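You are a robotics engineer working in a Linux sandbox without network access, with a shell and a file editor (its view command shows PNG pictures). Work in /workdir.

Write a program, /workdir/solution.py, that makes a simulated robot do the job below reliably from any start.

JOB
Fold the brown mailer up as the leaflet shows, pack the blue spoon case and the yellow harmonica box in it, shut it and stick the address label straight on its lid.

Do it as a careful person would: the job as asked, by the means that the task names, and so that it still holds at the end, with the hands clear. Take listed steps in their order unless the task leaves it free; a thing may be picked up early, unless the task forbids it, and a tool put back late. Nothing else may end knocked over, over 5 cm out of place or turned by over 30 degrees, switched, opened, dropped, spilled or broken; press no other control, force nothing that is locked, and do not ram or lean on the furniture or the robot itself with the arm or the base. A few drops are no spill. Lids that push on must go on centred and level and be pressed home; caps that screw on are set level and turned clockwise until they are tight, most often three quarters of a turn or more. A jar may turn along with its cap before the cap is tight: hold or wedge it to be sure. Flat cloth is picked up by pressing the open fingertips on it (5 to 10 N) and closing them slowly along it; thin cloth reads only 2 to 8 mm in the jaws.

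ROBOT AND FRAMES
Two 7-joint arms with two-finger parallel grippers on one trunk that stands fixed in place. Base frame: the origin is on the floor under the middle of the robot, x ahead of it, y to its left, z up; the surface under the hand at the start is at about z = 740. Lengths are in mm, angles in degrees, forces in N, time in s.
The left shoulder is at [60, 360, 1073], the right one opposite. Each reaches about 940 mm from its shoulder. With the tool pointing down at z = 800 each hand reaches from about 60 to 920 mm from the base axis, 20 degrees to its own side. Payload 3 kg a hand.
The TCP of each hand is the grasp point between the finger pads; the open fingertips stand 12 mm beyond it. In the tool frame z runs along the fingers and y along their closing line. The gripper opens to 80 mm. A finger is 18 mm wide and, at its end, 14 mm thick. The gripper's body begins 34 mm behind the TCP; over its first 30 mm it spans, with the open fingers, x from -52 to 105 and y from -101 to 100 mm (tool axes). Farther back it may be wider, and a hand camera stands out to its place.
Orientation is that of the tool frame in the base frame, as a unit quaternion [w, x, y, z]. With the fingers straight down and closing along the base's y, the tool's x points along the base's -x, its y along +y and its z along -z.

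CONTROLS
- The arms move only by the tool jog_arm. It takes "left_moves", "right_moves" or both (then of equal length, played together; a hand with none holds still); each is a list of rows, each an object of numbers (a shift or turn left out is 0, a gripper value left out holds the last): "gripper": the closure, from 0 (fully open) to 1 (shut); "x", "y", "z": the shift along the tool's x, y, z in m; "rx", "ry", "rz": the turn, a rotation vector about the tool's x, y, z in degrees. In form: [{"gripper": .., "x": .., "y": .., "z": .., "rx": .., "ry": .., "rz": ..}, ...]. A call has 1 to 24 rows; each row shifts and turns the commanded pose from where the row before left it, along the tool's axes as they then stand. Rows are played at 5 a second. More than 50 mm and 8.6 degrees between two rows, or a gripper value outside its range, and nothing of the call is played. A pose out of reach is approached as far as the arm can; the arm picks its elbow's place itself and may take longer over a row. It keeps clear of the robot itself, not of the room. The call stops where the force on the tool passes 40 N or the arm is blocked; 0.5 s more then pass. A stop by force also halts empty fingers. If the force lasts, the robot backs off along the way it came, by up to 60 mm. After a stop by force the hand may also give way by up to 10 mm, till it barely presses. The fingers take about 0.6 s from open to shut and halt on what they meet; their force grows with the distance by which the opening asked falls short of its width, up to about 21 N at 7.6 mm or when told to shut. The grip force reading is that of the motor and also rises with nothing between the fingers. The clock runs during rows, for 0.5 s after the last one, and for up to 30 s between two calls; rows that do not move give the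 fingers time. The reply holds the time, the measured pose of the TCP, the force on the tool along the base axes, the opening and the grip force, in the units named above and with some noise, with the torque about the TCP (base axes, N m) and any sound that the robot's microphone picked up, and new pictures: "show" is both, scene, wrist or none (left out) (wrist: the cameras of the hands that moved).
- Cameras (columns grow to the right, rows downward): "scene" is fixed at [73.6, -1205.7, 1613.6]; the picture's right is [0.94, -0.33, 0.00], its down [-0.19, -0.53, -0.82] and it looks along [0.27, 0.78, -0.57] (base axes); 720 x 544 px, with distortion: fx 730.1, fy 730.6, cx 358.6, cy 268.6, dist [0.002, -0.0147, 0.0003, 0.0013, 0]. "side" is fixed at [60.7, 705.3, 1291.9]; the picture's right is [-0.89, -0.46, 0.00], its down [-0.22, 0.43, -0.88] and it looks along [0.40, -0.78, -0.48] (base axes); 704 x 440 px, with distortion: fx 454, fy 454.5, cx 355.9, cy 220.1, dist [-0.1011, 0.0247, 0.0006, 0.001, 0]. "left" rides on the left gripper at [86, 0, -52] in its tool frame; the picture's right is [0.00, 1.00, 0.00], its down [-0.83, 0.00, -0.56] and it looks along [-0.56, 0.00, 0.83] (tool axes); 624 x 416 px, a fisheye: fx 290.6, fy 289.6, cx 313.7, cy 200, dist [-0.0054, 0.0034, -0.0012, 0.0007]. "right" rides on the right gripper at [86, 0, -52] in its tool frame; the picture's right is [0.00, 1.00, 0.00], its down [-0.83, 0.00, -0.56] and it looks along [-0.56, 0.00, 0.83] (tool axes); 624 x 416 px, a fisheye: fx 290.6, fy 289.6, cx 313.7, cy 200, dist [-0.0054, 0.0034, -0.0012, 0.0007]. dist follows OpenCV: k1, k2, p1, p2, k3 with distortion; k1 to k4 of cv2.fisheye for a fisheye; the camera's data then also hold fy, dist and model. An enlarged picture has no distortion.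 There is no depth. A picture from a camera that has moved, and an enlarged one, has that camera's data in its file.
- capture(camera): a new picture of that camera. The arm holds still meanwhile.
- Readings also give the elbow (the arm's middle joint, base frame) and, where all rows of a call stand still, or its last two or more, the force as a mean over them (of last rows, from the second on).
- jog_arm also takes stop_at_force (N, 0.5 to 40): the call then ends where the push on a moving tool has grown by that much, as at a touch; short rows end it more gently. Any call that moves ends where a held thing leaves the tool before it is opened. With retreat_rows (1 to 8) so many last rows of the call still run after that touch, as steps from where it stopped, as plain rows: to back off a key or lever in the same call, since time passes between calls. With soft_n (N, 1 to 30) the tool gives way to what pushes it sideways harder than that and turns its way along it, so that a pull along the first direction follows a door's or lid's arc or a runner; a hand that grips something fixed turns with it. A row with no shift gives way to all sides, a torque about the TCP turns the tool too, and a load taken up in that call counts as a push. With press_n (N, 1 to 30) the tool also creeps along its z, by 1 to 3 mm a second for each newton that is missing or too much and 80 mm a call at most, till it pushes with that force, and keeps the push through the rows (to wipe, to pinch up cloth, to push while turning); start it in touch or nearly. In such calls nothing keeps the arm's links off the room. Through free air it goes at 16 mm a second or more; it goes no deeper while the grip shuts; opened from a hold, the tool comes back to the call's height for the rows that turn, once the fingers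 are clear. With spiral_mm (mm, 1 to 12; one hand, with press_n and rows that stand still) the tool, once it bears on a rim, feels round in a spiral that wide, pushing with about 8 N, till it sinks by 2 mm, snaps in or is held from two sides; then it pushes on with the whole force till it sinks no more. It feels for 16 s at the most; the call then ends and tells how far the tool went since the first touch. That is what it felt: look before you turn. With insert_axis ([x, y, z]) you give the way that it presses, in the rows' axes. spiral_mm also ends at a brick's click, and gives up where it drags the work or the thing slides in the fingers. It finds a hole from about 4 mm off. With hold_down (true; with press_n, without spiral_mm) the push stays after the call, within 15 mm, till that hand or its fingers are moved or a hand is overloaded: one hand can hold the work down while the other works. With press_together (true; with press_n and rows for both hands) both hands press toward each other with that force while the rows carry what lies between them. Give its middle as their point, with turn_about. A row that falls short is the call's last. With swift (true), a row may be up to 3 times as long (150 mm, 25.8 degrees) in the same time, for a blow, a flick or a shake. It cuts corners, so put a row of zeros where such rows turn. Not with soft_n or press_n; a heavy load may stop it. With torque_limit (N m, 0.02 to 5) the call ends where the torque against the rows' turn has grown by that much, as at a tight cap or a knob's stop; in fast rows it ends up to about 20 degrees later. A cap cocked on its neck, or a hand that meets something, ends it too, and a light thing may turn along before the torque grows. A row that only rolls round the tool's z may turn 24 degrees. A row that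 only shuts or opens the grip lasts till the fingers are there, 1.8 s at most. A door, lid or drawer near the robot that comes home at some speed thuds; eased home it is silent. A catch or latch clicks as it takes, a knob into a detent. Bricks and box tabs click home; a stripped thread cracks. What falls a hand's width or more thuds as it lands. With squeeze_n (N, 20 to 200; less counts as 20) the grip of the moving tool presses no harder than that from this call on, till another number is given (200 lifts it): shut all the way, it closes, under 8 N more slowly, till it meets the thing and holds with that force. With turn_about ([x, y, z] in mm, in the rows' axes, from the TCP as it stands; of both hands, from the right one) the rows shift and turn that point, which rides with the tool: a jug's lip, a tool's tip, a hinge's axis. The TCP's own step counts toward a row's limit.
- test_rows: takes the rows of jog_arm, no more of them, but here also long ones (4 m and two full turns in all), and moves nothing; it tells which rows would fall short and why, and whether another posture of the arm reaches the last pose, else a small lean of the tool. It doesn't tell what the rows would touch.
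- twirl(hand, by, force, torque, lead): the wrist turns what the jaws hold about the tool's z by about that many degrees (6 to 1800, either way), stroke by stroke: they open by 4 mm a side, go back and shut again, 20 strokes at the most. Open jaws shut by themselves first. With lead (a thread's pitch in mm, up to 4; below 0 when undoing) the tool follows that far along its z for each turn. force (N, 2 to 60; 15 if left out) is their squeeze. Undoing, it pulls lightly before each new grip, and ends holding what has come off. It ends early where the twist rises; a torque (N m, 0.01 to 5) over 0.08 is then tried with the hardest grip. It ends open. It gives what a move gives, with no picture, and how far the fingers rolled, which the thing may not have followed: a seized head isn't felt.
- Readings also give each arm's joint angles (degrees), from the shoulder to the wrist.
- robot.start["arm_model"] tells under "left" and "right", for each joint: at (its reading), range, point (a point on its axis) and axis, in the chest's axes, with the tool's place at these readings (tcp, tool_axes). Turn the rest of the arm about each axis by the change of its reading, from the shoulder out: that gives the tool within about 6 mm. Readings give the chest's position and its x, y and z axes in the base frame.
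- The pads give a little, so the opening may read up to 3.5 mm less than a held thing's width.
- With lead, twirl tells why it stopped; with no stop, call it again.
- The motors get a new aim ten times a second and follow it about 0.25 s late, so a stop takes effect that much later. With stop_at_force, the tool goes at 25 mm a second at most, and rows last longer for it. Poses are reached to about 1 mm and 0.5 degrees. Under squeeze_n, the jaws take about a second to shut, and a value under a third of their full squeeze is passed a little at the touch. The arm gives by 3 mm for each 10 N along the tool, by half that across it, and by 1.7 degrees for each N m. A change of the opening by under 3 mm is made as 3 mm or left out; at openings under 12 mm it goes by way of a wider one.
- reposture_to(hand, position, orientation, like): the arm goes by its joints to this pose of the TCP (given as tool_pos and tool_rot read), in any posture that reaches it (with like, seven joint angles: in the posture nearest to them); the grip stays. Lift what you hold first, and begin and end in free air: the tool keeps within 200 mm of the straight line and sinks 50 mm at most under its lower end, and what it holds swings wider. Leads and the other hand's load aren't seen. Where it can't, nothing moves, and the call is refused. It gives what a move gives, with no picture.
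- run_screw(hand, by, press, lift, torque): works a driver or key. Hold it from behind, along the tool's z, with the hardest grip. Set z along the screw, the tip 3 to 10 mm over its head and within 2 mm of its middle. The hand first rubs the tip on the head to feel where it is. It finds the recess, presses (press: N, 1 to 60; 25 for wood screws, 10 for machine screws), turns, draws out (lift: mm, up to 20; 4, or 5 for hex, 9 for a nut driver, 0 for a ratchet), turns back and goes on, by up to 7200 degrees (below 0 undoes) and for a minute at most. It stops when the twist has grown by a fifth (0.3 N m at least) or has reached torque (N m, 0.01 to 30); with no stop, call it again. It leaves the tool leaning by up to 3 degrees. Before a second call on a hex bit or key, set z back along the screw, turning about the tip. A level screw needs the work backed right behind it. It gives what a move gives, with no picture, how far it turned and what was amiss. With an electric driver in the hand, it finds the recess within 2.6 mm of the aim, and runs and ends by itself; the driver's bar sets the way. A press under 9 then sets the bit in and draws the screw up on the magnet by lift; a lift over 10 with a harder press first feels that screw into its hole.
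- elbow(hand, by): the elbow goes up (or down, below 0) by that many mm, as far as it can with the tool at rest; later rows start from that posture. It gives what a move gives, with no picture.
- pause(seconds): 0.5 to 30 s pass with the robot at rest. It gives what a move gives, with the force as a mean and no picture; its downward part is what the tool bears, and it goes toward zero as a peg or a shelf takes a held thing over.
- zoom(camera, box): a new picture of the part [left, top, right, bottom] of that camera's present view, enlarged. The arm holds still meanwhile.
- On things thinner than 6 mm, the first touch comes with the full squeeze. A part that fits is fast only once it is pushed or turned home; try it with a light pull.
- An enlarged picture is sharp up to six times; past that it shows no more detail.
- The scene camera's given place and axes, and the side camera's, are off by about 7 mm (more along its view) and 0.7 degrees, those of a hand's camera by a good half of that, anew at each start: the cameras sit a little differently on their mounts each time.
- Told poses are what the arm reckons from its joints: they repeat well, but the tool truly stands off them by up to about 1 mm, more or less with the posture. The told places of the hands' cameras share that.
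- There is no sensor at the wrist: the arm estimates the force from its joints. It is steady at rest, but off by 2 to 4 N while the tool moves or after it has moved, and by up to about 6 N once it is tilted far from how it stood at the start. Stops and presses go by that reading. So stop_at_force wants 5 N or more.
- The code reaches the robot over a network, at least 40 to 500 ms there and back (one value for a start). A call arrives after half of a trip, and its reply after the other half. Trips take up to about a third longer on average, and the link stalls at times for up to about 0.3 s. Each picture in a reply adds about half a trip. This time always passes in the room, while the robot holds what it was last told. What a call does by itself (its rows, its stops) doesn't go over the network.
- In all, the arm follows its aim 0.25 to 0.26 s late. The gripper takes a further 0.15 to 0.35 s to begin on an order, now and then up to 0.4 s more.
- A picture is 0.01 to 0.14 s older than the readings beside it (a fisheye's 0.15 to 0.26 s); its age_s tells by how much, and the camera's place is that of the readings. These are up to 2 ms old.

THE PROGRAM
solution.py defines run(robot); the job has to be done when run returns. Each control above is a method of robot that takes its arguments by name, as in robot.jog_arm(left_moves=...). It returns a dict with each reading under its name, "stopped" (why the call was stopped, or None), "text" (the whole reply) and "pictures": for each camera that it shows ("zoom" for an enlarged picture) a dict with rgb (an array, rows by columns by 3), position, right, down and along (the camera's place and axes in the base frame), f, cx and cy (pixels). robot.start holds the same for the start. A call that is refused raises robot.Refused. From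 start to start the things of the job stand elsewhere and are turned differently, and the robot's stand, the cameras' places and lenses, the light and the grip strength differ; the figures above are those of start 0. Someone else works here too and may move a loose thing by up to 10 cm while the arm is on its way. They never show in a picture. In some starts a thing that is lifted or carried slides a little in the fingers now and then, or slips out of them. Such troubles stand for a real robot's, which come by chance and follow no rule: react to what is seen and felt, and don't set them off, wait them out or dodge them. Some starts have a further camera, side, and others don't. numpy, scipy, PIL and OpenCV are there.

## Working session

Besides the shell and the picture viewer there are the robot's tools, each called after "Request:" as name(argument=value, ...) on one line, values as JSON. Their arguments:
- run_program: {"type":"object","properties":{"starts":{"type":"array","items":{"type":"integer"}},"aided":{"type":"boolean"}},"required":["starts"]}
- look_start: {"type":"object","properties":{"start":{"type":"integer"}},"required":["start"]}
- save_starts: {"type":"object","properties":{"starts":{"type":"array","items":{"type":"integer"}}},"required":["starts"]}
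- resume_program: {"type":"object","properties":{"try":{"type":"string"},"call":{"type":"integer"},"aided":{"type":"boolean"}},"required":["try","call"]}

Start 0 reads:
time: 0.0
left_tool_pos: [523.1, 114.2, 1042.5]
left_tool_rot: [0.0, -0.001, 1.0, 0.0]
left_contact_force: [0.0, 0.0, 0.0]
left_ft_torque: [0.0, 0.0, 0.0]
left_width: 80.0
left_grasp_force: 0.0
left_joint angles: [21.6, -2.2, 6.3, 125.6, 0.3, 56.6, 27.8]
left_elbow: [121.8, 326.2, 1392.0]
right_tool_pos: [429.5, -318.9, 1071.6]
right_tool_rot: [0.0, 0.001, 1.0, 0.0]
right_contact_force: [0.0, 0.0, 0.0]
right_ft_torque: [0.0, 0.0, 0.0]
right_width: 80.0
right_grasp_force: 0.1
right_joint angles: [1.4, -31.4, 4.6, 149.3, 2.7, 62.1, 4.1]
right_elbow: [-34.9, -356.1, 1385.1]
chest position: [-0.0, 0.0, 1073.1]
chest axes: [[1.0, -0.0004, 0.0], [0.0004, 1.0, 0.0], [0.0, 0.0, 1.0]]
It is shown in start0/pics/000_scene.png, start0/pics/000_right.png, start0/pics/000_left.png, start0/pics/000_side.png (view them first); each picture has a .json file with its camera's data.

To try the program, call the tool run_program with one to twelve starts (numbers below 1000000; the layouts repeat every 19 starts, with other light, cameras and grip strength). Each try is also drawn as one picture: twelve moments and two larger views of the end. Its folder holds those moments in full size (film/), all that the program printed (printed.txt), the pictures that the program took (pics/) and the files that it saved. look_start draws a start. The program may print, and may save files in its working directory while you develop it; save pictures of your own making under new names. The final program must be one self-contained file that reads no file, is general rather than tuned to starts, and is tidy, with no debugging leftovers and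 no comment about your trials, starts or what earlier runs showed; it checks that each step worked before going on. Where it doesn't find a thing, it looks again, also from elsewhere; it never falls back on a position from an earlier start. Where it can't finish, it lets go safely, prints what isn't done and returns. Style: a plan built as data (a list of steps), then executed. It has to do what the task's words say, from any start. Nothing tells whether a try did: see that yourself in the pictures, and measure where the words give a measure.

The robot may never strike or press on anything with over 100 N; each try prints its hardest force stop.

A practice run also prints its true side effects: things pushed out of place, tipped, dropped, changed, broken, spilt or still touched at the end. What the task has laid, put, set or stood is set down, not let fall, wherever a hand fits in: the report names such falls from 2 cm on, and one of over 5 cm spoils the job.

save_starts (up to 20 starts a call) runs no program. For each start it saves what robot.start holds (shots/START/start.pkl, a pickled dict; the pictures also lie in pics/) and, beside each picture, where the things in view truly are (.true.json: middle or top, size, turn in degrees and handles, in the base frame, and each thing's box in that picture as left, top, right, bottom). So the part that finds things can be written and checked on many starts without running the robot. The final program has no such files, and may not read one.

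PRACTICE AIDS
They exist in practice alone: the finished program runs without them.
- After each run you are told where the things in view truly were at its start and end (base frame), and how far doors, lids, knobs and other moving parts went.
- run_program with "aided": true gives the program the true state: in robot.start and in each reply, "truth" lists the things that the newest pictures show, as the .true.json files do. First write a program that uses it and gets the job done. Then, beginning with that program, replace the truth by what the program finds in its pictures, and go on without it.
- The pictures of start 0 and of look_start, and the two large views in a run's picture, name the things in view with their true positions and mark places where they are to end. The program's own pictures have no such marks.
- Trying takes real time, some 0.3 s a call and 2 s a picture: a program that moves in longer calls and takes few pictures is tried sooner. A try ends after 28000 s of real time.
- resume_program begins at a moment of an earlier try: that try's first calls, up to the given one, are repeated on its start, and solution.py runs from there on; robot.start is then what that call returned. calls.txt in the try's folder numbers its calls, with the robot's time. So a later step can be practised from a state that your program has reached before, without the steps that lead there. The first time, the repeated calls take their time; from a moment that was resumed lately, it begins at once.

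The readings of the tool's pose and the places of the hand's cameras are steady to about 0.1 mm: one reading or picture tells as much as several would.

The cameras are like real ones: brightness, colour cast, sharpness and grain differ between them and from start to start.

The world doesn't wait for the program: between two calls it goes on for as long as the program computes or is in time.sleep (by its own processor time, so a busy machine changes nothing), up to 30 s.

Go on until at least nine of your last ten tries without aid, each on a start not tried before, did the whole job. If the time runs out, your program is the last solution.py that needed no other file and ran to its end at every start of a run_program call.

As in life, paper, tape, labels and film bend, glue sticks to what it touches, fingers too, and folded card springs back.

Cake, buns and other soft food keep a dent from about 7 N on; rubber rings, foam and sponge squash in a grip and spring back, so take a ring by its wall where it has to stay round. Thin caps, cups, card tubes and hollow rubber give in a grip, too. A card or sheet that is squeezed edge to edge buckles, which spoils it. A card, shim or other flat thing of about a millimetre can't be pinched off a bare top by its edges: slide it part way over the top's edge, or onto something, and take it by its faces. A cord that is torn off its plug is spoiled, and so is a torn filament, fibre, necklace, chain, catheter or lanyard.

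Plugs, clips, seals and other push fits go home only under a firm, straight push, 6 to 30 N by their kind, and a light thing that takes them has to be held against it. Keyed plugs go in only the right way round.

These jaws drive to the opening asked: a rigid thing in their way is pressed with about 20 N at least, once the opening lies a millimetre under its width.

```bash
cd /workdir; ls -laR . | head -50; nproc; free -g; python3 -c "import numpy, scipy, cv2, PIL; print(numpy.__version__, scipy.__version__, cv2.__version__, PIL.__version__)"; for f in start0/pics/*.json; do echo $f; cat $f; echo; done
```

```text
.:
total 16
drwxr-xr-x  4 agent agent 4096 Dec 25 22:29 .
drwxr-xr-x 22 root  root  4096 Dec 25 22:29 ..
drwxr-xr-x  2 agent agent 4096 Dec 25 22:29 pics
drwxr-xr-x  3 agent agent 4096 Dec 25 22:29 start0

./pics:
total 8
drwxr-xr-x 2 agent agent 4096 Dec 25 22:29 .
drwxr-xr-x 4 agent agent 4096 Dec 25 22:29 ..

./start0:
total 12
drwxr-xr-x 3 agent agent 4096 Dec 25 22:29 .
drwxr-xr-x 4 agent agent 4096 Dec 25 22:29 ..
drwxr-xr-x 2 agent agent 4096 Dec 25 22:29 pics

./start0/pics:
total 1840
drwxr-xr-x 2 agent agent   4096 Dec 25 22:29 .
drwxr-xr-x 3 agent agent   4096 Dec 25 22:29 ..
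-rw-r--r-- 1 agent agent    269 Jan  1  1970 000_left.json
-rw-r--r-- 1 agent agent 414962 Jan  1  1970 000_left.png
-rw-r--r-- 1 agent agent    273 Jan  1  1970 000_right.json
-rw-r--r-- 1 agent agent 360900 Jan  1  1970 000_right.png
-rw-r--r-- 1 agent agent    274 Jan  1  1970 000_scene.json
-rw-r--r-- 1 agent agent 651909 Jan  1  1970 000_scene.png
-rw-r--r-- 1 agent agent    272 Jan  1  1970 000_side.json
-rw-r--r-- 1 agent agent 421655 Jan  1  1970 000_side.png
2
               total        used        free      shared  buff/cache   available
Mem:               3           0           3           0           0           3
Swap:              0           0           0
2.3.5 1.16.1 4.12.0 12.3.0
start0/pics/000_left.json
{"position": [436.7, 114.6, 1094.3], "right": [-0.0004, 1.0, -0.0004], "down": [0.8274, 0.0006, 0.5616], "along": [0.5616, -0.0, -0.8274], "f": 290.6, "cx": 313.7, "cy": 200.0, "fy": 289.6, "dist": [-0.0054, 0.0034, -0.0012, 0.0007], "model": "fisheye", "age_s": 0.212}
start0/pics/000_right.json
{"position": [343.0, -319.3, 1124.0], "right": [0.0017, 1.0, -0.0002], "down": [0.8274, -0.0014, 0.5616], "along": [0.5616, -0.0011, -0.8274], "f": 290.6, "cx": 313.7, "cy": 200.0, "fy": 289.6, "dist": [-0.0054, 0.0034, -0.0012, 0.0007], "model": "fisheye", "age_s": 0.178}
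start0/pics/000_scene.json
{"position": [73.6, -1205.7, 1613.6], "right": [0.9429, -0.3332, 0.0], "down": [-0.1887, -0.5338, -0.8243], "along": [0.2747, 0.7772, -0.5662], "f": 730.1, "cx": 358.6, "cy": 268.6, "fy": 730.6, "dist": [0.002, -0.0147, 0.0003, 0.0013, 0], "model": "radial", "age_s": 0.086}
start0/pics/000_side.json
{"position": [60.7, 705.3, 1291.9], "right": [-0.8881, -0.4597, 0.0], "down": [-0.2211, 0.4271, -0.8768], "along": [0.403, -0.7786, -0.4809], "f": 454.0, "cx": 355.9, "cy": 220.1, "fy": 454.5, "dist": [-0.1011, 0.0247, 0.0006, 0.001, 0], "model": "radial", "age_s": 0.098}
```

View /workdir/start0/pics/000_scene.png

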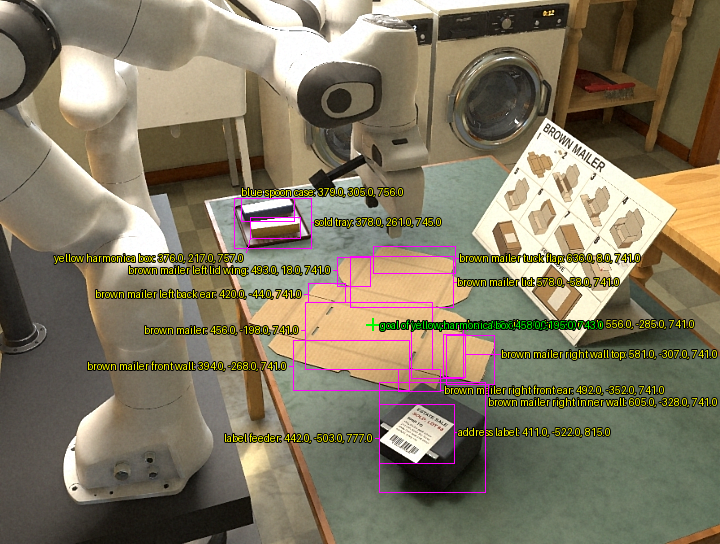

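View /workdir/start0/pics/000_right.png

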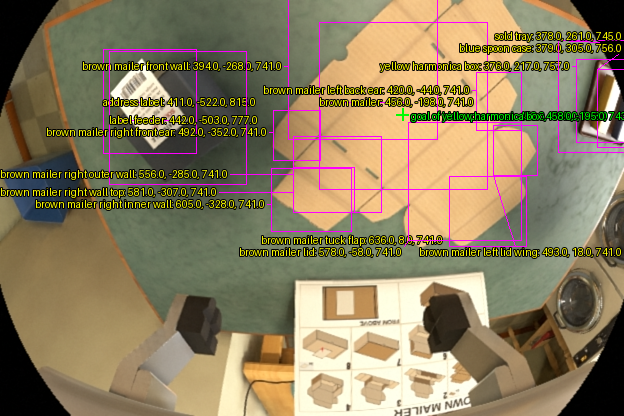

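View /workdir/start0/pics/000_left.png

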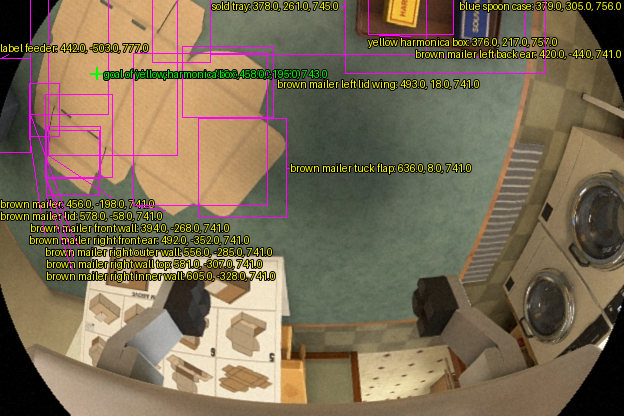

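View /workdir/start0/pics/000_side.png

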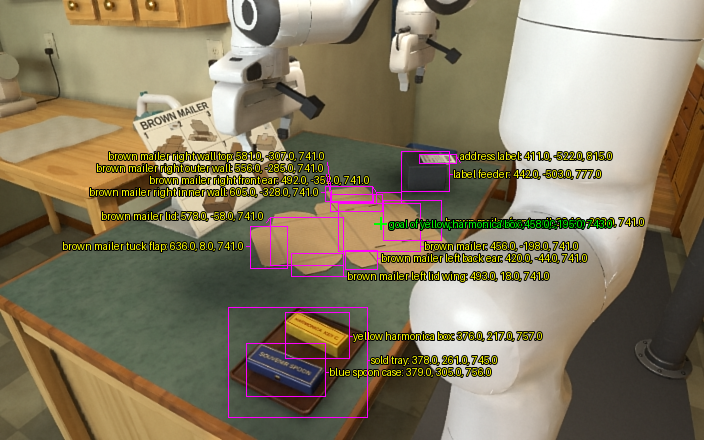

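Request:
save_starts(starts=[0,1,2,3,4,5,6,7,8,9,10,11,12,13,14,15,16,17,18])

```text
shots/0: start.pkl, pics/000_scene.true.json, pics/000_right.true.json, pics/000_left.true.json, pics/000_side.true.json
shots/1: start.pkl, pics/000_scene.true.json, pics/000_right.true.json, pics/000_left.true.json, pics/000_side.true.json
shots/2: start.pkl, pics/000_scene.true.json, pics/000_right.true.json, pics/000_left.true.json, pics/000_side.true.json
shots/3: start.pkl, pics/000_scene.true.json, pics/000_right.true.json, pics/000_left.true.json, pics/000_side.true.json
shots/4: start.pkl, pics/000_scene.true.json, pics/000_right.true.json, pics/000_left.true.json, pics/000_side.true.json
shots/5: start.pkl, pics/000_scene.true.json, pics/000_right.true.json, pics/000_left.true.json, pics/000_side.true.json
shots/6: start.pkl, pics/000_scene.true.json, pics/000_right.true.json, pics/000_left.true.json, pics/000_side.true.json
shots/7: start.pkl, pics/000_scene.true.json, pics/000_right.true.json, pics/000_left.true.json, pics/000_side.true.json
shots/8: start.pkl, pics/000_scene.true.json, pics/000_right.true.json, pics/000_left.true.json, pics/000_side.true.json
shots/9: start.pkl, pics/000_scene.true.json, pics/000_right.true.json, pics/000_left.true.json, pics/000_side.true.json
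shots/10: start.pkl, pics/000_scene.true.json, pics/000_right.true.json, pics/000_left.true.json, pics/000_side.true.json
shots/11: start.pkl, pics/000_scene.true.json, pics/000_right.true.json, pics/000_left.true.json, pics/000_side.true.json
shots/12: start.pkl, pics/000_scene.true.json, pics/000_right.true.json, pics/000_left.true.json, pics/000_side.true.json
shots/13: start.pkl, pics/000_scene.true.json, pics/000_right.true.json, pics/000_left.true.json, pics/000_side.true.json
shots/14: start.pkl, pics/000_scene.true.json, pics/000_right.true.json, pics/000_left.true.json, pics/000_side.true.json
shots/15: start.pkl, pics/000_scene.true.json, pics/000_right.true.json, pics/000_left.true.json, pics/000_side.true.json
shots/16: start.pkl, pics/000_scene.true.json, pics/000_right.true.json, pics/000_left.true.json, pics/000_side.true.json
shots/17: start.pkl, pics/000_scene.true.json, pics/000_right.true.json, pics/000_left.true.json, pics/000_side.true.json
shots/18: start.pkl, pics/000_scene.true.json, pics/000_right.true.json, pics/000_left.true.json, pics/000_side.true.json
```

```bash
cd /workdir; ls -R shots/0 shots/1; python3 -c "
import json
for c in ['scene','right','left','side']:
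    d=json.load(open(f'shots/0/pics/000_{c}.true.json'))
    print(c)
    print(json.dumps(d)[:6000])
"; python3 -c "
import pickle
d=pickle.load(open('shots/0/start.pkl','rb'))
for k,v in d.items():
    if k=='pictures':
        for c,p in v.items(): print(c,{a:(b.shape if hasattr(b,'shape') else b) for a,b in p.items()})
    else: print(k,repr(v))
"
```

```text
shots/0:
pics
start.pkl

shots/0/pics:
000_left.json
000_left.png
000_left.true.json
000_right.json
000_right.png
000_right.true.json
000_scene.json
000_scene.png
000_scene.true.json
000_side.json
000_side.png
000_side.true.json

shots/1:
pics
start.pkl

shots/1/pics:
000_left.json
000_left.png
000_left.true.json
000_right.json
000_right.png
000_right.true.json
000_scene.json
000_scene.png
000_scene.true.json
000_side.json
000_side.png
000_side.true.json
scene
{"time_s": 0.0, "things": [{"name": "brown mailer", "centre": [456.0, -198.0, 741.0], "size": [206.0, 128.0, 3.0], "yaw": -41.0, "tilt": 0, "foot_top_z": [740.0, 743.0], "box": [305, 302, 432, 369]}, {"name": "blue spoon case", "centre": [379.0, 305.0, 756.0], "size": [120.0, 42.0, 22.0], "yaw": -179.0, "tilt": 0, "foot_top_z": [745.0, 767.0], "box": [241, 198, 294, 221]}, {"name": "brown mailer inside", "top": [458.0, -195.0, 743.0], "size": [162.0, 101.0], "yaw": -41.0}, {"name": "yellow harmonica box", "centre": [376.0, 217.0, 757.0], "size": [110.0, 34.0, 24.0], "yaw": 174.0, "tilt": 0, "foot_top_z": [745.0, 769.0], "box": [250, 217, 300, 238]}, {"name": "address label", "centre": [411.0, -522.0, 815.0], "size": [66.0, 95.0, 0.0], "yaw": -59.0, "tilt": 0, "foot_top_z": [814.0, 816.0], "box": [379, 404, 454, 463]}, {"name": "brown mailer left lid wing", "centre": [493.0, 18.0, 741.0], "handles": [[487.0, 42.0, 741.0]], "moves": "turns", "axis": [0.66,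 0.75, 0.0], "pivot": [508.0, 1.0, 741.0], "now": 0.0, "shut_open": [90.0, 0.0], "box": [337, 257, 370, 286]}, {"name": "brown mailer front wall", "centre": [394.0, -268.0, 741.0], "moves": "turns", "axis": [-0.75, 0.66, 0.0], "pivot": [414.0, -246.0, 741.0], "now": 0.0, "shut_open": [90.0, 0.0], "box": [293, 340, 409, 390]}, {"name": "brown mailer right front ear", "centre": [492.0, -352.0, 741.0], "handles": [[512.0, -364.0, 741.0]], "moves": "turns", "axis": [-0.66, -0.75, 0.0], "pivot": [469.0, -334.0, 741.0], "now": -0.0, "shut_open": [90.0, 0.0], "box": [398, 369, 440, 391]}, {"name": "brown mailer tuck flap", "centre": [636.0, 8.0, 741.0], "handles": [[648.0, 22.0, 741.0]], "moves": "turns", "axis": [0.75, -0.66, 0.0], "pivot": [619.0, -11.0, 741.0], "now": -0.0, "shut_open": [90.0, 0.0], "box": [373, 246, 455, 273]}, {"name": "label feeder", "centre": [442.0, -503.0, 777.0], "size": [120.0, 118.0, 75.0], "yaw": -59.0, "tilt": 0, "foot_top_z": [740.0, 815.0], "box": [379, 382, 485, 492]}, {"name": "brown mailer lid", "centre": [578.0, -58.0, 741.0], "moves": "turns", "axis": [0.75, -0.66, 0.0], "pivot": [537.0, -105.0, 741.0], "now": 0.0, "shut_open": [90.0, 0.0], "box": [350, 256, 453, 307]}, {"name": "brown mailer right outer wall", "centre": [556.0, -285.0, 741.0], "moves": "turns", "axis": [-0.66, -0.75, 0.0], "pivot": [534.0, -266.0, 741.0], "now": 0.0, "shut_open": [90.0, 0.0], "box": [411, 326, 463, 378]}, {"name": "brown mailer left back ear", "centre": [420.0, -44.0, 741.0], "handles": [[400.0, -31.0, 741.0]], "moves": "turns", "axis": [0.66, 0.75, 0.0], "pivot": [443.0, -61.0, 741.0], "now": 0.0, "shut_open": [90.0, 0.0], "box": [308, 283, 345, 302]}, {"name": "brown mailer right wall top", "centre": [581.0, -307.0, 741.0], "moves": "turns", "axis": [-0.66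, -0.75, 0.0], "pivot": [578.0, -305.0, 741.0], "now": 0.0, "shut_open": [90.0, 0.0], "box": [443, 334, 465, 377]}, {"name": "sold tray", "centre": [378.0, 261.0, 745.0], "size": [150.0, 190.0, 11.0], "yaw": 178.0, "tilt": 0, "foot_top_z": [740.0, 751.0], "box": [234, 198, 311, 248]}, {"name": "brown mailer right inner wall", "centre": [605.0, -328.0, 741.0], "handles": [[621.0, -342.0, 741.0]], "moves": "turns", "axis": [-0.66, -0.75, 0.0], "pivot": [583.0, -309.0, 741.0], "now": 0.0, "shut_open": [90.0, 0.0], "box": [446, 335, 494, 384]}]}
right
{"time_s": 0.0, "things": [{"name": "brown mailer", "centre": [456.0, -198.0, 741.0], "size": [206.0, 128.0, 3.0], "yaw": -41.0, "tilt": 0, "foot_top_z": [740.0, 743.0], "box": [319, 22, 487, 189]}, {"name": "blue spoon case", "centre": [379.0, 305.0, 756.0], "size": [120.0, 42.0, 22.0], "yaw": -179.0, "tilt": 0, "foot_top_z": [745.0, 767.0], "box": [597, 69, 640, 147]}, {"name": "brown mailer inside", "top": [458.0, -195.0, 743.0], "size": [162.0, 101.0], "yaw": -41.0}, {"name": "yellow harmonica box", "centre": [376.0, 217.0, 757.0], "size": [110.0, 34.0, 24.0], "yaw": 174.0, "tilt": 0, "foot_top_z": [745.0, 769.0], "box": [576, 59, 633, 142]}, {"name": "address label", "centre": [411.0, -522.0, 815.0], "size": [66.0, 95.0, 0.0], "yaw": -59.0, "tilt": 0, "foot_top_z": [814.0, 816.0], "box": [103, 49, 196, 153]}, {"name": "brown mailer left lid wing", "centre": [493.0, 18.0, 741.0], "handles": [[487.0, 42.0, 741.0]], "moves": "turns", "axis": [0.66, 0.75, 0.0], "pivot": [508.0, 1.0, 741.0], "now": 0.0, "shut_open": [90.0, 0.0], "box": [493, 125, 537, 175]}, {"name": "brown mailer front wall", "centre": [394.0, -268.0, 741.0], "moves": "turns", "axis": [-0.75, 0.66, 0.0], "pivot": [414.0, -246.0, 741.0], "now": 0.0, "shut_open":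 [90.0, 0.0], "box": [288, -5, 437, 139]}, {"name": "brown mailer right front ear", "centre": [492.0, -352.0, 741.0], "handles": [[512.0, -364.0, 741.0]], "moves": "turns", "axis": [-0.66, -0.75, 0.0], "pivot": [469.0, -334.0, 741.0], "now": -0.0, "shut_open": [90.0, 0.0], "box": [273, 110, 320, 160]}, {"name": "brown mailer tuck flap", "centre": [636.0, 8.0, 741.0], "handles": [[648.0, 22.0, 741.0]], "moves": "turns", "axis": [0.75, -0.66, 0.0], "pivot": [619.0, -11.0, 741.0], "now": -0.0, "shut_open": [90.0, 0.0], "box": [449, 176, 526, 246]}, {"name": "label feeder", "centre": [442.0, -503.0, 777.0], "size": [120.0, 118.0, 75.0], "yaw": -59.0, "tilt": 0, "foot_top_z": [740.0, 815.0], "box": [109, 51, 246, 184]}, {"name": "brown mailer lid", "centre": [578.0, -58.0, 741.0], "moves": "turns", "axis": [0.75, -0.66, 0.0], "pivot": [537.0, -105.0, 741.0], "now": 0.0, "shut_open": [90.0, 0.0], "box": [408, 122, 521, 240]}, {"name": "brown mailer right outer wall", "centre": [556.0, -285.0, 741.0], "moves": "turns", "axis": [-0.66, -0.75, 0.0], "pivot": [534.0, -266.0, 741.0], "now": 0.0, "shut_open": [90.0, 0.0], "box": [293, 136, 381, 212]}, {"name": "brown mailer left back ear", "centre": [420.0, -44.0, 741.0], "handles": [[400.0, -31.0, 741.0]], "moves": "turns", "axis": [0.66, 0.75, 0.0], "pivot": [443.0, -61.0, 741.0], "now": 0.0, "shut_open": [90.0, 0.0], "box": [476, 72, 521, 130]}, {"name": "brown mailer right wall top", "centre": [581.0, -307.0, 741.0], "moves": "turns", "axis": [-0.66, -0.75, 0.0], "pivot": [578.0, -305.0, 741.0], "now": 0.0, "shut_open": [90.0, 0.0], "box": [293, 167, 354, 212]}, {"name": "sold tray", "centre": [378.0, 261.0, 745.0], "size": [150.0, 190.0, 11.0], "yaw": 178.0, "tilt": 0, "foot_top_z": [740.0, 751.0], "box": [558, 40, 640, 152]},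 {"name": "brown mailer right inner wall", "centre": [605.0, -328.0, 741.0], "handles": [[621.0, -342.0, 741.0]], "moves": "turns", "axis": [-0.66, -0.75, 0.0], "pivot": [583.0, -309.0, 741.0], "now": 0.0, "shut_open": [90.0, 0.0], "box": [271, 168, 351, 231]}]}
left
{"time_s": 0.0, "things": [{"name": "brown mailer", "centre": [456.0, -198.0, 741.0], "size": [206.0, 128.0, 3.0], "yaw": -41.0, "tilt": 0, "foot_top_z": [740.0, 743.0], "box": [48, -35, 177, 155]}, {"name": "blue spoon case", "centre": [379.0, 305.0, 756.0], "size": [120.0, 42.0, 22.0], "yaw": -179.0, "tilt": 0, "foot_top_z": [745.0, 767.0], "box": [426, -62, 525, 56]}, {"name": "brown mailer inside", "top": [458.0, -195.0, 743.0], "size": [162.0, 101.0], "yaw": -41.0}, {"name": "yellow harmonica box", "centre": [376.0, 217.0, 757.0], "size": [110.0, 34.0, 24.0], "yaw": 174.0, "tilt": 0, "foot_top_z": [745.0, 769.0], "box": [368, -70, 453, 34]}, {"name": "address label", "centre": [411.0, -522.0, 815.0], "size": [66.0, 95.0, 0.0], "yaw": -59.0, "tilt": 0, "foot_top_z": [814.0, 816.0]}, {"name": "brown mailer left lid wing", "centre": [493.0, 18.0, 741.0], "handles": [[487.0, 42.0, 741.0]], "moves": "turns", "axis": [0.66, 0.75, 0.0], "pivot": [508.0, 1.0, 741.0], "now": 0.0, "shut_open": [90.0, 0.0], "box": [182, 46, 273, 117]}, {"name": "brown mailer front wall", "centre": [394.0, -268.0, 741.0], "moves": "turns", "axis": [-0.75, 0.66, 0.0], "pivot": [414.0, -246.0, 741.0], "now": 0.0, "shut_open": [90.0, 0.0], "box": [30, -38, 108, 114]}, {"name": "brown mailer right front ear", "centre": [492.0, -352.0, 741.0], "handles": [[512.0, -364.0, 741.0]], "moves": "turns", "axis": [-0.66, -0.75, 0.0], "pivot": [469.0, -334.0, 741.0], "now": -0.0, "shut_open": [90.0, 0.0], "box": [29, 83, 59, 136]}, {"name": "brown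 mailer tuck flap", "centre": [636.0, 8.0, 741.0], "handles": [[648.0, 22.0, 741.0]], "moves": "turns", "axis": [0.75, -0.66, 0.0], "pivot": [619.0, -11.0, 741.0], "now": -0.0, "shut_open": [90.0, 0.0], "box": [198, 118, 286, 217]}, {"name": "label feeder", "centre": [442.0, -503.0, 777.0], "size": [120.0, 118.0, 75.0], "yaw": -59.0, "tilt": 0, "foot_top_z": [740.0, 815.0], "box": [-13, 58, 30, 152]}, {"name": "brown mailer lid", "centre": [578.0, -58.0, 741.0], "moves": "turns", "axis": [0.75, -0.66, 0.0], "pivot": [537.0, -105.0, 741.0], "now": 0.0, "shut_open": [90.0, 0.0], "box": [133, 53, 267, 205]}, {"name": "brown mailer right outer wall", "centre": [556.0, -285.0, 741.0], "moves": "turns", "axis": [-0.66, -0.75, 0.0], "pivot": [534.0, -266.0, 741.0], "now": 0.0, "shut_open": [90.0, 0.0], "box": [45, 94, 112, 177]}, {"name": "brown mailer left back ear", "centre": [420.0, -44.0, 741.0], "handles": [[400.0, -31.0, 741.0]], "moves": "turns", "axis": [0.66, 0.75, 0.0], "pivot": [443.0, -61.0, 741.0], "now": 0.0, "shut_open": [90.0, 0.0], "box": [152, -9, 210, 62]}, {"name": "brown mailer right wall top", "centre": [581.0, -307.0, 741.0], "moves": "turns", "axis": [-0.66, -0.75, 0.0], "pivot": [578.0, -305.0, 741.0], "now": 0.0, "shut_open": [90.0, 0.0], "box": [46, 126, 100, 178]}, {"name": "sold tray", "centre": [378.0, 261.0, 745.0], "size": [150.0, 190.0, 11.0], "yaw": 178.0, "tilt": 0, "foot_top_z": [740.0, 751.0], "box": [345, -82, 545, 73]}, {"name": "brown mailer right inner wall", "centre": [605.0, -328.0, 741.0], "handles": [[621.0, -342.0, 741.0]], "moves": "turns", "axis": [-0.66, -0.75, 0.0], "pivot": [583.0, -309.0, 741.0], "now": 0.0, "shut_open": [90.0, 0.0], "box": [46, 130, 99, 195]}]}
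side
{"time_s": 0.0, "things": [{"name": "brown mailer", "centre": [456.0, -198.0, 741.0], "size": [206.0, 128.0, 3.0], "yaw": -41.0, "tilt": 0, "foot_top_z": [740.0, 743.0], "box": [338, 203, 420, 251]}, {"name": "blue spoon case", "centre": [379.0, 305.0, 756.0], "size": [120.0, 42.0, 22.0], "yaw": -179.0, "tilt": 0, "foot_top_z": [745.0, 767.0], "box": [246, 343, 325, 396]}, {"name": "brown mailer inside", "top": [458.0, -195.0, 743.0], "size": [162.0, 101.0], "yaw": -41.0}, {"name": "yellow harmonica box", "centre": [376.0, 217.0, 757.0], "size": [110.0, 34.0, 24.0], "yaw": 174.0, "tilt": 0, "foot_top_z": [745.0, 769.0], "box": [285, 312, 349, 358]}, {"name": "address label", "centre": [411.0, -522.0, 815.0], "size": [66.0, 95.0, 0.0], "yaw": -59.0, "tilt": 0, "foot_top_z": [814.0, 816.0], "box": [419, 154, 456, 163]}, {"name": "brown mailer left lid wing", "centre": [493.0, 18.0, 741.0], "handles": [[487.0, 42.0, 741.0]], "moves": "turns", "axis": [0.66, 0.75, 0.0], "pivot": [508.0, 1.0, 741.0], "now": 0.0, "shut_open": [90.0, 0.0], "box": [291, 253, 343, 276]}, {"name": "brown mailer front wall", "centre": [394.0, -268.0, 741.0], "moves": "turns", "axis": [-0.75, 0.66, 0.0], "pivot": [414.0, -246.0, 741.0], "now": 0.0, "shut_open": [90.0, 0.0], "box": [383, 200, 441, 240]}, {"name": "brown mailer right front ear", "centre": [492.0, -352.0, 741.0], "handles": [[512.0, -364.0, 741.0]], "moves": "turns", "axis": [-0.66, -0.75, 0.0], "pivot": [469.0, -334.0, 741.0], "now": -0.0, "shut_open": [90.0, 0.0], "box": [376, 192, 401, 203]}, {"name": "brown mailer tuck flap", "centre": [636.0, 8.0, 741.0], "handles": [[648.0, 22.0, 741.0]], "moves": "turns", "axis": [0.75, -0.66, 0.0], "pivot": [619.0, -11.0, 741.0], "now": -0.0, "shut_open": [90.0, 0.0], "box": [250, 226, 287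, 268]}, {"name": "label feeder", "centre": [442.0, -503.0, 777.0], "size": [120.0, 118.0, 75.0], "yaw": -59.0, "tilt": 0, "foot_top_z": [740.0, 815.0], "box": [401, 151, 449, 191]}, {"name": "brown mailer lid", "centre": [578.0, -58.0, 741.0], "moves": "turns", "axis": [0.75, -0.66, 0.0], "pivot": [537.0, -105.0, 741.0], "now": 0.0, "shut_open": [90.0, 0.0], "box": [270, 217, 343, 265]}, {"name": "brown mailer right outer wall", "centre": [556.0, -285.0, 741.0], "moves": "turns", "axis": [-0.66, -0.75, 0.0], "pivot": [534.0, -266.0, 741.0], "now": 0.0, "shut_open": [90.0, 0.0], "box": [330, 194, 382, 211]}, {"name": "brown mailer left back ear", "centre": [420.0, -44.0, 741.0], "handles": [[400.0, -31.0, 741.0]], "moves": "turns", "axis": [0.66, 0.75, 0.0], "pivot": [443.0, -61.0, 741.0], "now": 0.0, "shut_open": [90.0, 0.0], "box": [345, 250, 377, 269]}, {"name": "brown mailer right wall top", "centre": [581.0, -307.0, 741.0], "moves": "turns", "axis": [-0.66, -0.75, 0.0], "pivot": [578.0, -305.0, 741.0], "now": 0.0, "shut_open": [90.0, 0.0], "box": [331, 194, 373, 202]}, {"name": "sold tray", "centre": [378.0, 261.0, 745.0], "size": [150.0, 190.0, 11.0], "yaw": 178.0, "tilt": 0, "foot_top_z": [740.0, 751.0], "box": [228, 307, 367, 417]}, {"name": "brown mailer right inner wall", "centre": [605.0, -328.0, 741.0], "handles": [[621.0, -342.0, 741.0]], "moves": "turns", "axis": [-0.66, -0.75, 0.0], "pivot": [583.0, -309.0, 741.0], "now": 0.0, "shut_open": [90.0, 0.0], "box": [325, 186, 372, 201]}]}
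stopped None
text 'time: 0.0\nleft_tool_pos: [523.1, 114.2, 1042.5]\nleft_tool_rot: [0.0, -0.001, 1.0, 0.0]\nleft_contact_force: [0.0, 0.0, 0.0]\nleft_ft_torque: [0.0, 0.0, 0.0]\nleft_width: 80.0\nleft_grasp_force: 0.0\nleft_joint angles: [21.6, -2.2, 6.3, 125.6, 0.3, 56.6, 27.8]\nleft_elbow: [121.8, 326.2, 1392.0]\nright_tool_pos: [429.5, -318.9, 1071.6]\nright_tool_rot: [0.0, 0.001, 1.0, 0.0]\nright_contact_force: [0.0, 0.0, 0.0]\nright_ft_torque: [0.0, 0.0, 0.0]\nright_width: 80.0\nright_grasp_force: 0.1\nright_joint angles: [1.4, -31.4, 4.6, 149.3, 2.7, 62.1, 4.1]\nright_elbow: [-34.9, -356.1, 1385.1]\nchest position: [-0.0, 0.0, 1073.1]\nchest axes: [[1.0, -0.0004, 0.0], [0.0004, 1.0, 0.0], [0.0, 0.0, 1.0]]'
time 0.0
left_tool_pos [523.1, 114.2, 1042.5]
left_tool_rot [0.0, -0.001, 1.0, 0.0]
left_contact_force [0.0, 0.0, 0.0]
left_ft_torque [0.0, 0.0, 0.0]
left_width 80.0
left_grasp_force 0.0
left_joint angles [21.6, -2.2, 6.3, 125.6, 0.3, 56.6, 27.8]
left_elbow [121.8, 326.2, 1392.0]
right_tool_pos [429.5, -318.9, 1071.6]
right_tool_rot [0.0, 0.001, 1.0, 0.0]
right_contact_force [0.0, 0.0, 0.0]
right_ft_torque [0.0, 0.0, 0.0]
right_width 80.0
right_grasp_force 0.1
right_joint angles [1.4, -31.4, 4.6, 149.3, 2.7, 62.1, 4.1]
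right_elbow [-34.9, -356.1, 1385.1]
chest position [-0.0, 0.0, 1073.1]
chest axes [[1.0, -0.0004, 0.0], [0.0004, 1.0, 0.0], [0.0, 0.0, 1.0]]
scene {'position': (3,), 'right': (3,), 'down': (3,), 'along': (3,), 'f': 730.1, 'cx': 358.6, 'cy': 268.6, 'fy': 730.6, 'dist': (5,), 'model': 'radial', 'age_s': 0.086, 'rgb': (544, 720, 3)}
right {'position': (3,), 'right': (3,), 'down': (3,), 'along': (3,), 'f': 290.6, 'cx': 313.7, 'cy': 200.0, 'fy': 289.6, 'dist': (4,), 'model': 'fisheye', 'age_s': 0.178, 'rgb': (416, 624, 3)}
left {'position': (3,), 'right': (3,), 'down': (3,), 'along': (3,), 'f': 290.6, 'cx': 313.7, 'cy': 200.0, 'fy': 289.6, 'dist': (4,), 'model': 'fisheye', 'age_s': 0.212, 'rgb': (416, 624, 3)}
side {'position': (3,), 'right': (3,), 'down': (3,), 'along': (3,), 'f': 454.0, 'cx': 355.9, 'cy': 220.1, 'fy': 454.5, 'dist': (5,), 'model': 'radial', 'age_s': 0.098, 'rgb': (440, 704, 3)}
arm_model {'left': {'at': [21.58, -2.22, 6.31, 125.59, 0.3, 56.62, 27.79], 'range': [[-164.0, 164.0], [-99.0, 99.0], [-164.0, 164.0], [6.0, 174.0], [-164.0, 164.0], [-33.0, 179.0], [-209.0, 119.0]], 'point': [[60.0, 360.0, 0.0], [60.0, 360.0, 0.0], [48.6, 364.5, 315.8], [121.5, 325.9, 318.9], [445.3, 155.3, 176.5], [445.3, 155.3, 176.5], [523.2, 114.4, 69.5]], 'axis': [[0.0, 0.0, -1.0], [0.3677, 0.9299, 0.0], [0.036, -0.0143, -0.9992], [0.4677, 0.8839, 0.0043], [-0.7391, 0.3884, 0.5503], [0.4651, 0.8853, -0.0001], [0.0001, 0.0001, 1.0]], 'slides': [False, False, False, False, False, False, False], 'tcp': [523.2, 114.4, -30.5], 'tool_axes': [[-1.0, -0.0014, 0.0001], [-0.0014, 1.0, -0.0001], [-0.0001, -0.0001, -1.0]]}, 'right': {'at': [1.39, -31.45, 4.62, 149.3, 2.73, 62.09, 4.12], 'range': [[-164.0, 164.0], [-99.0, 99.0], [-164.0, 164.0], [6.0, 174.0], [-164.0, 164.0], [-33.0, 179.0],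 [-209.0, 119.0]], 'point': [[60.0, -360.0, 0.0], [60.0, -360.0, 0.0], [-104.8, -364.0, 269.6], [-34.8, -355.7, 312.5], [341.8, -325.0, 205.6], [341.8, -325.0, 205.6], [429.6, -318.8, 98.6]], 'axis': [[0.0, 0.0, 1.0], [-0.0243, 0.9997, 0.0], [-0.5215, -0.0127, 0.8531], [-0.0929, 0.9948, -0.042], [0.8815, 0.0625, -0.4681], [-0.0707, 0.9975, 0.0001], [-0.0001, 0.0001, -1.0]], 'slides': [False, False, False, False, False, False, False], 'tcp': [429.6, -318.8, -1.4], 'tool_axes': [[-1.0, 0.0011, 0.0001], [0.0011, 1.0, 0.0001], [-0.0001, 0.0001, -1.0]]}}
```

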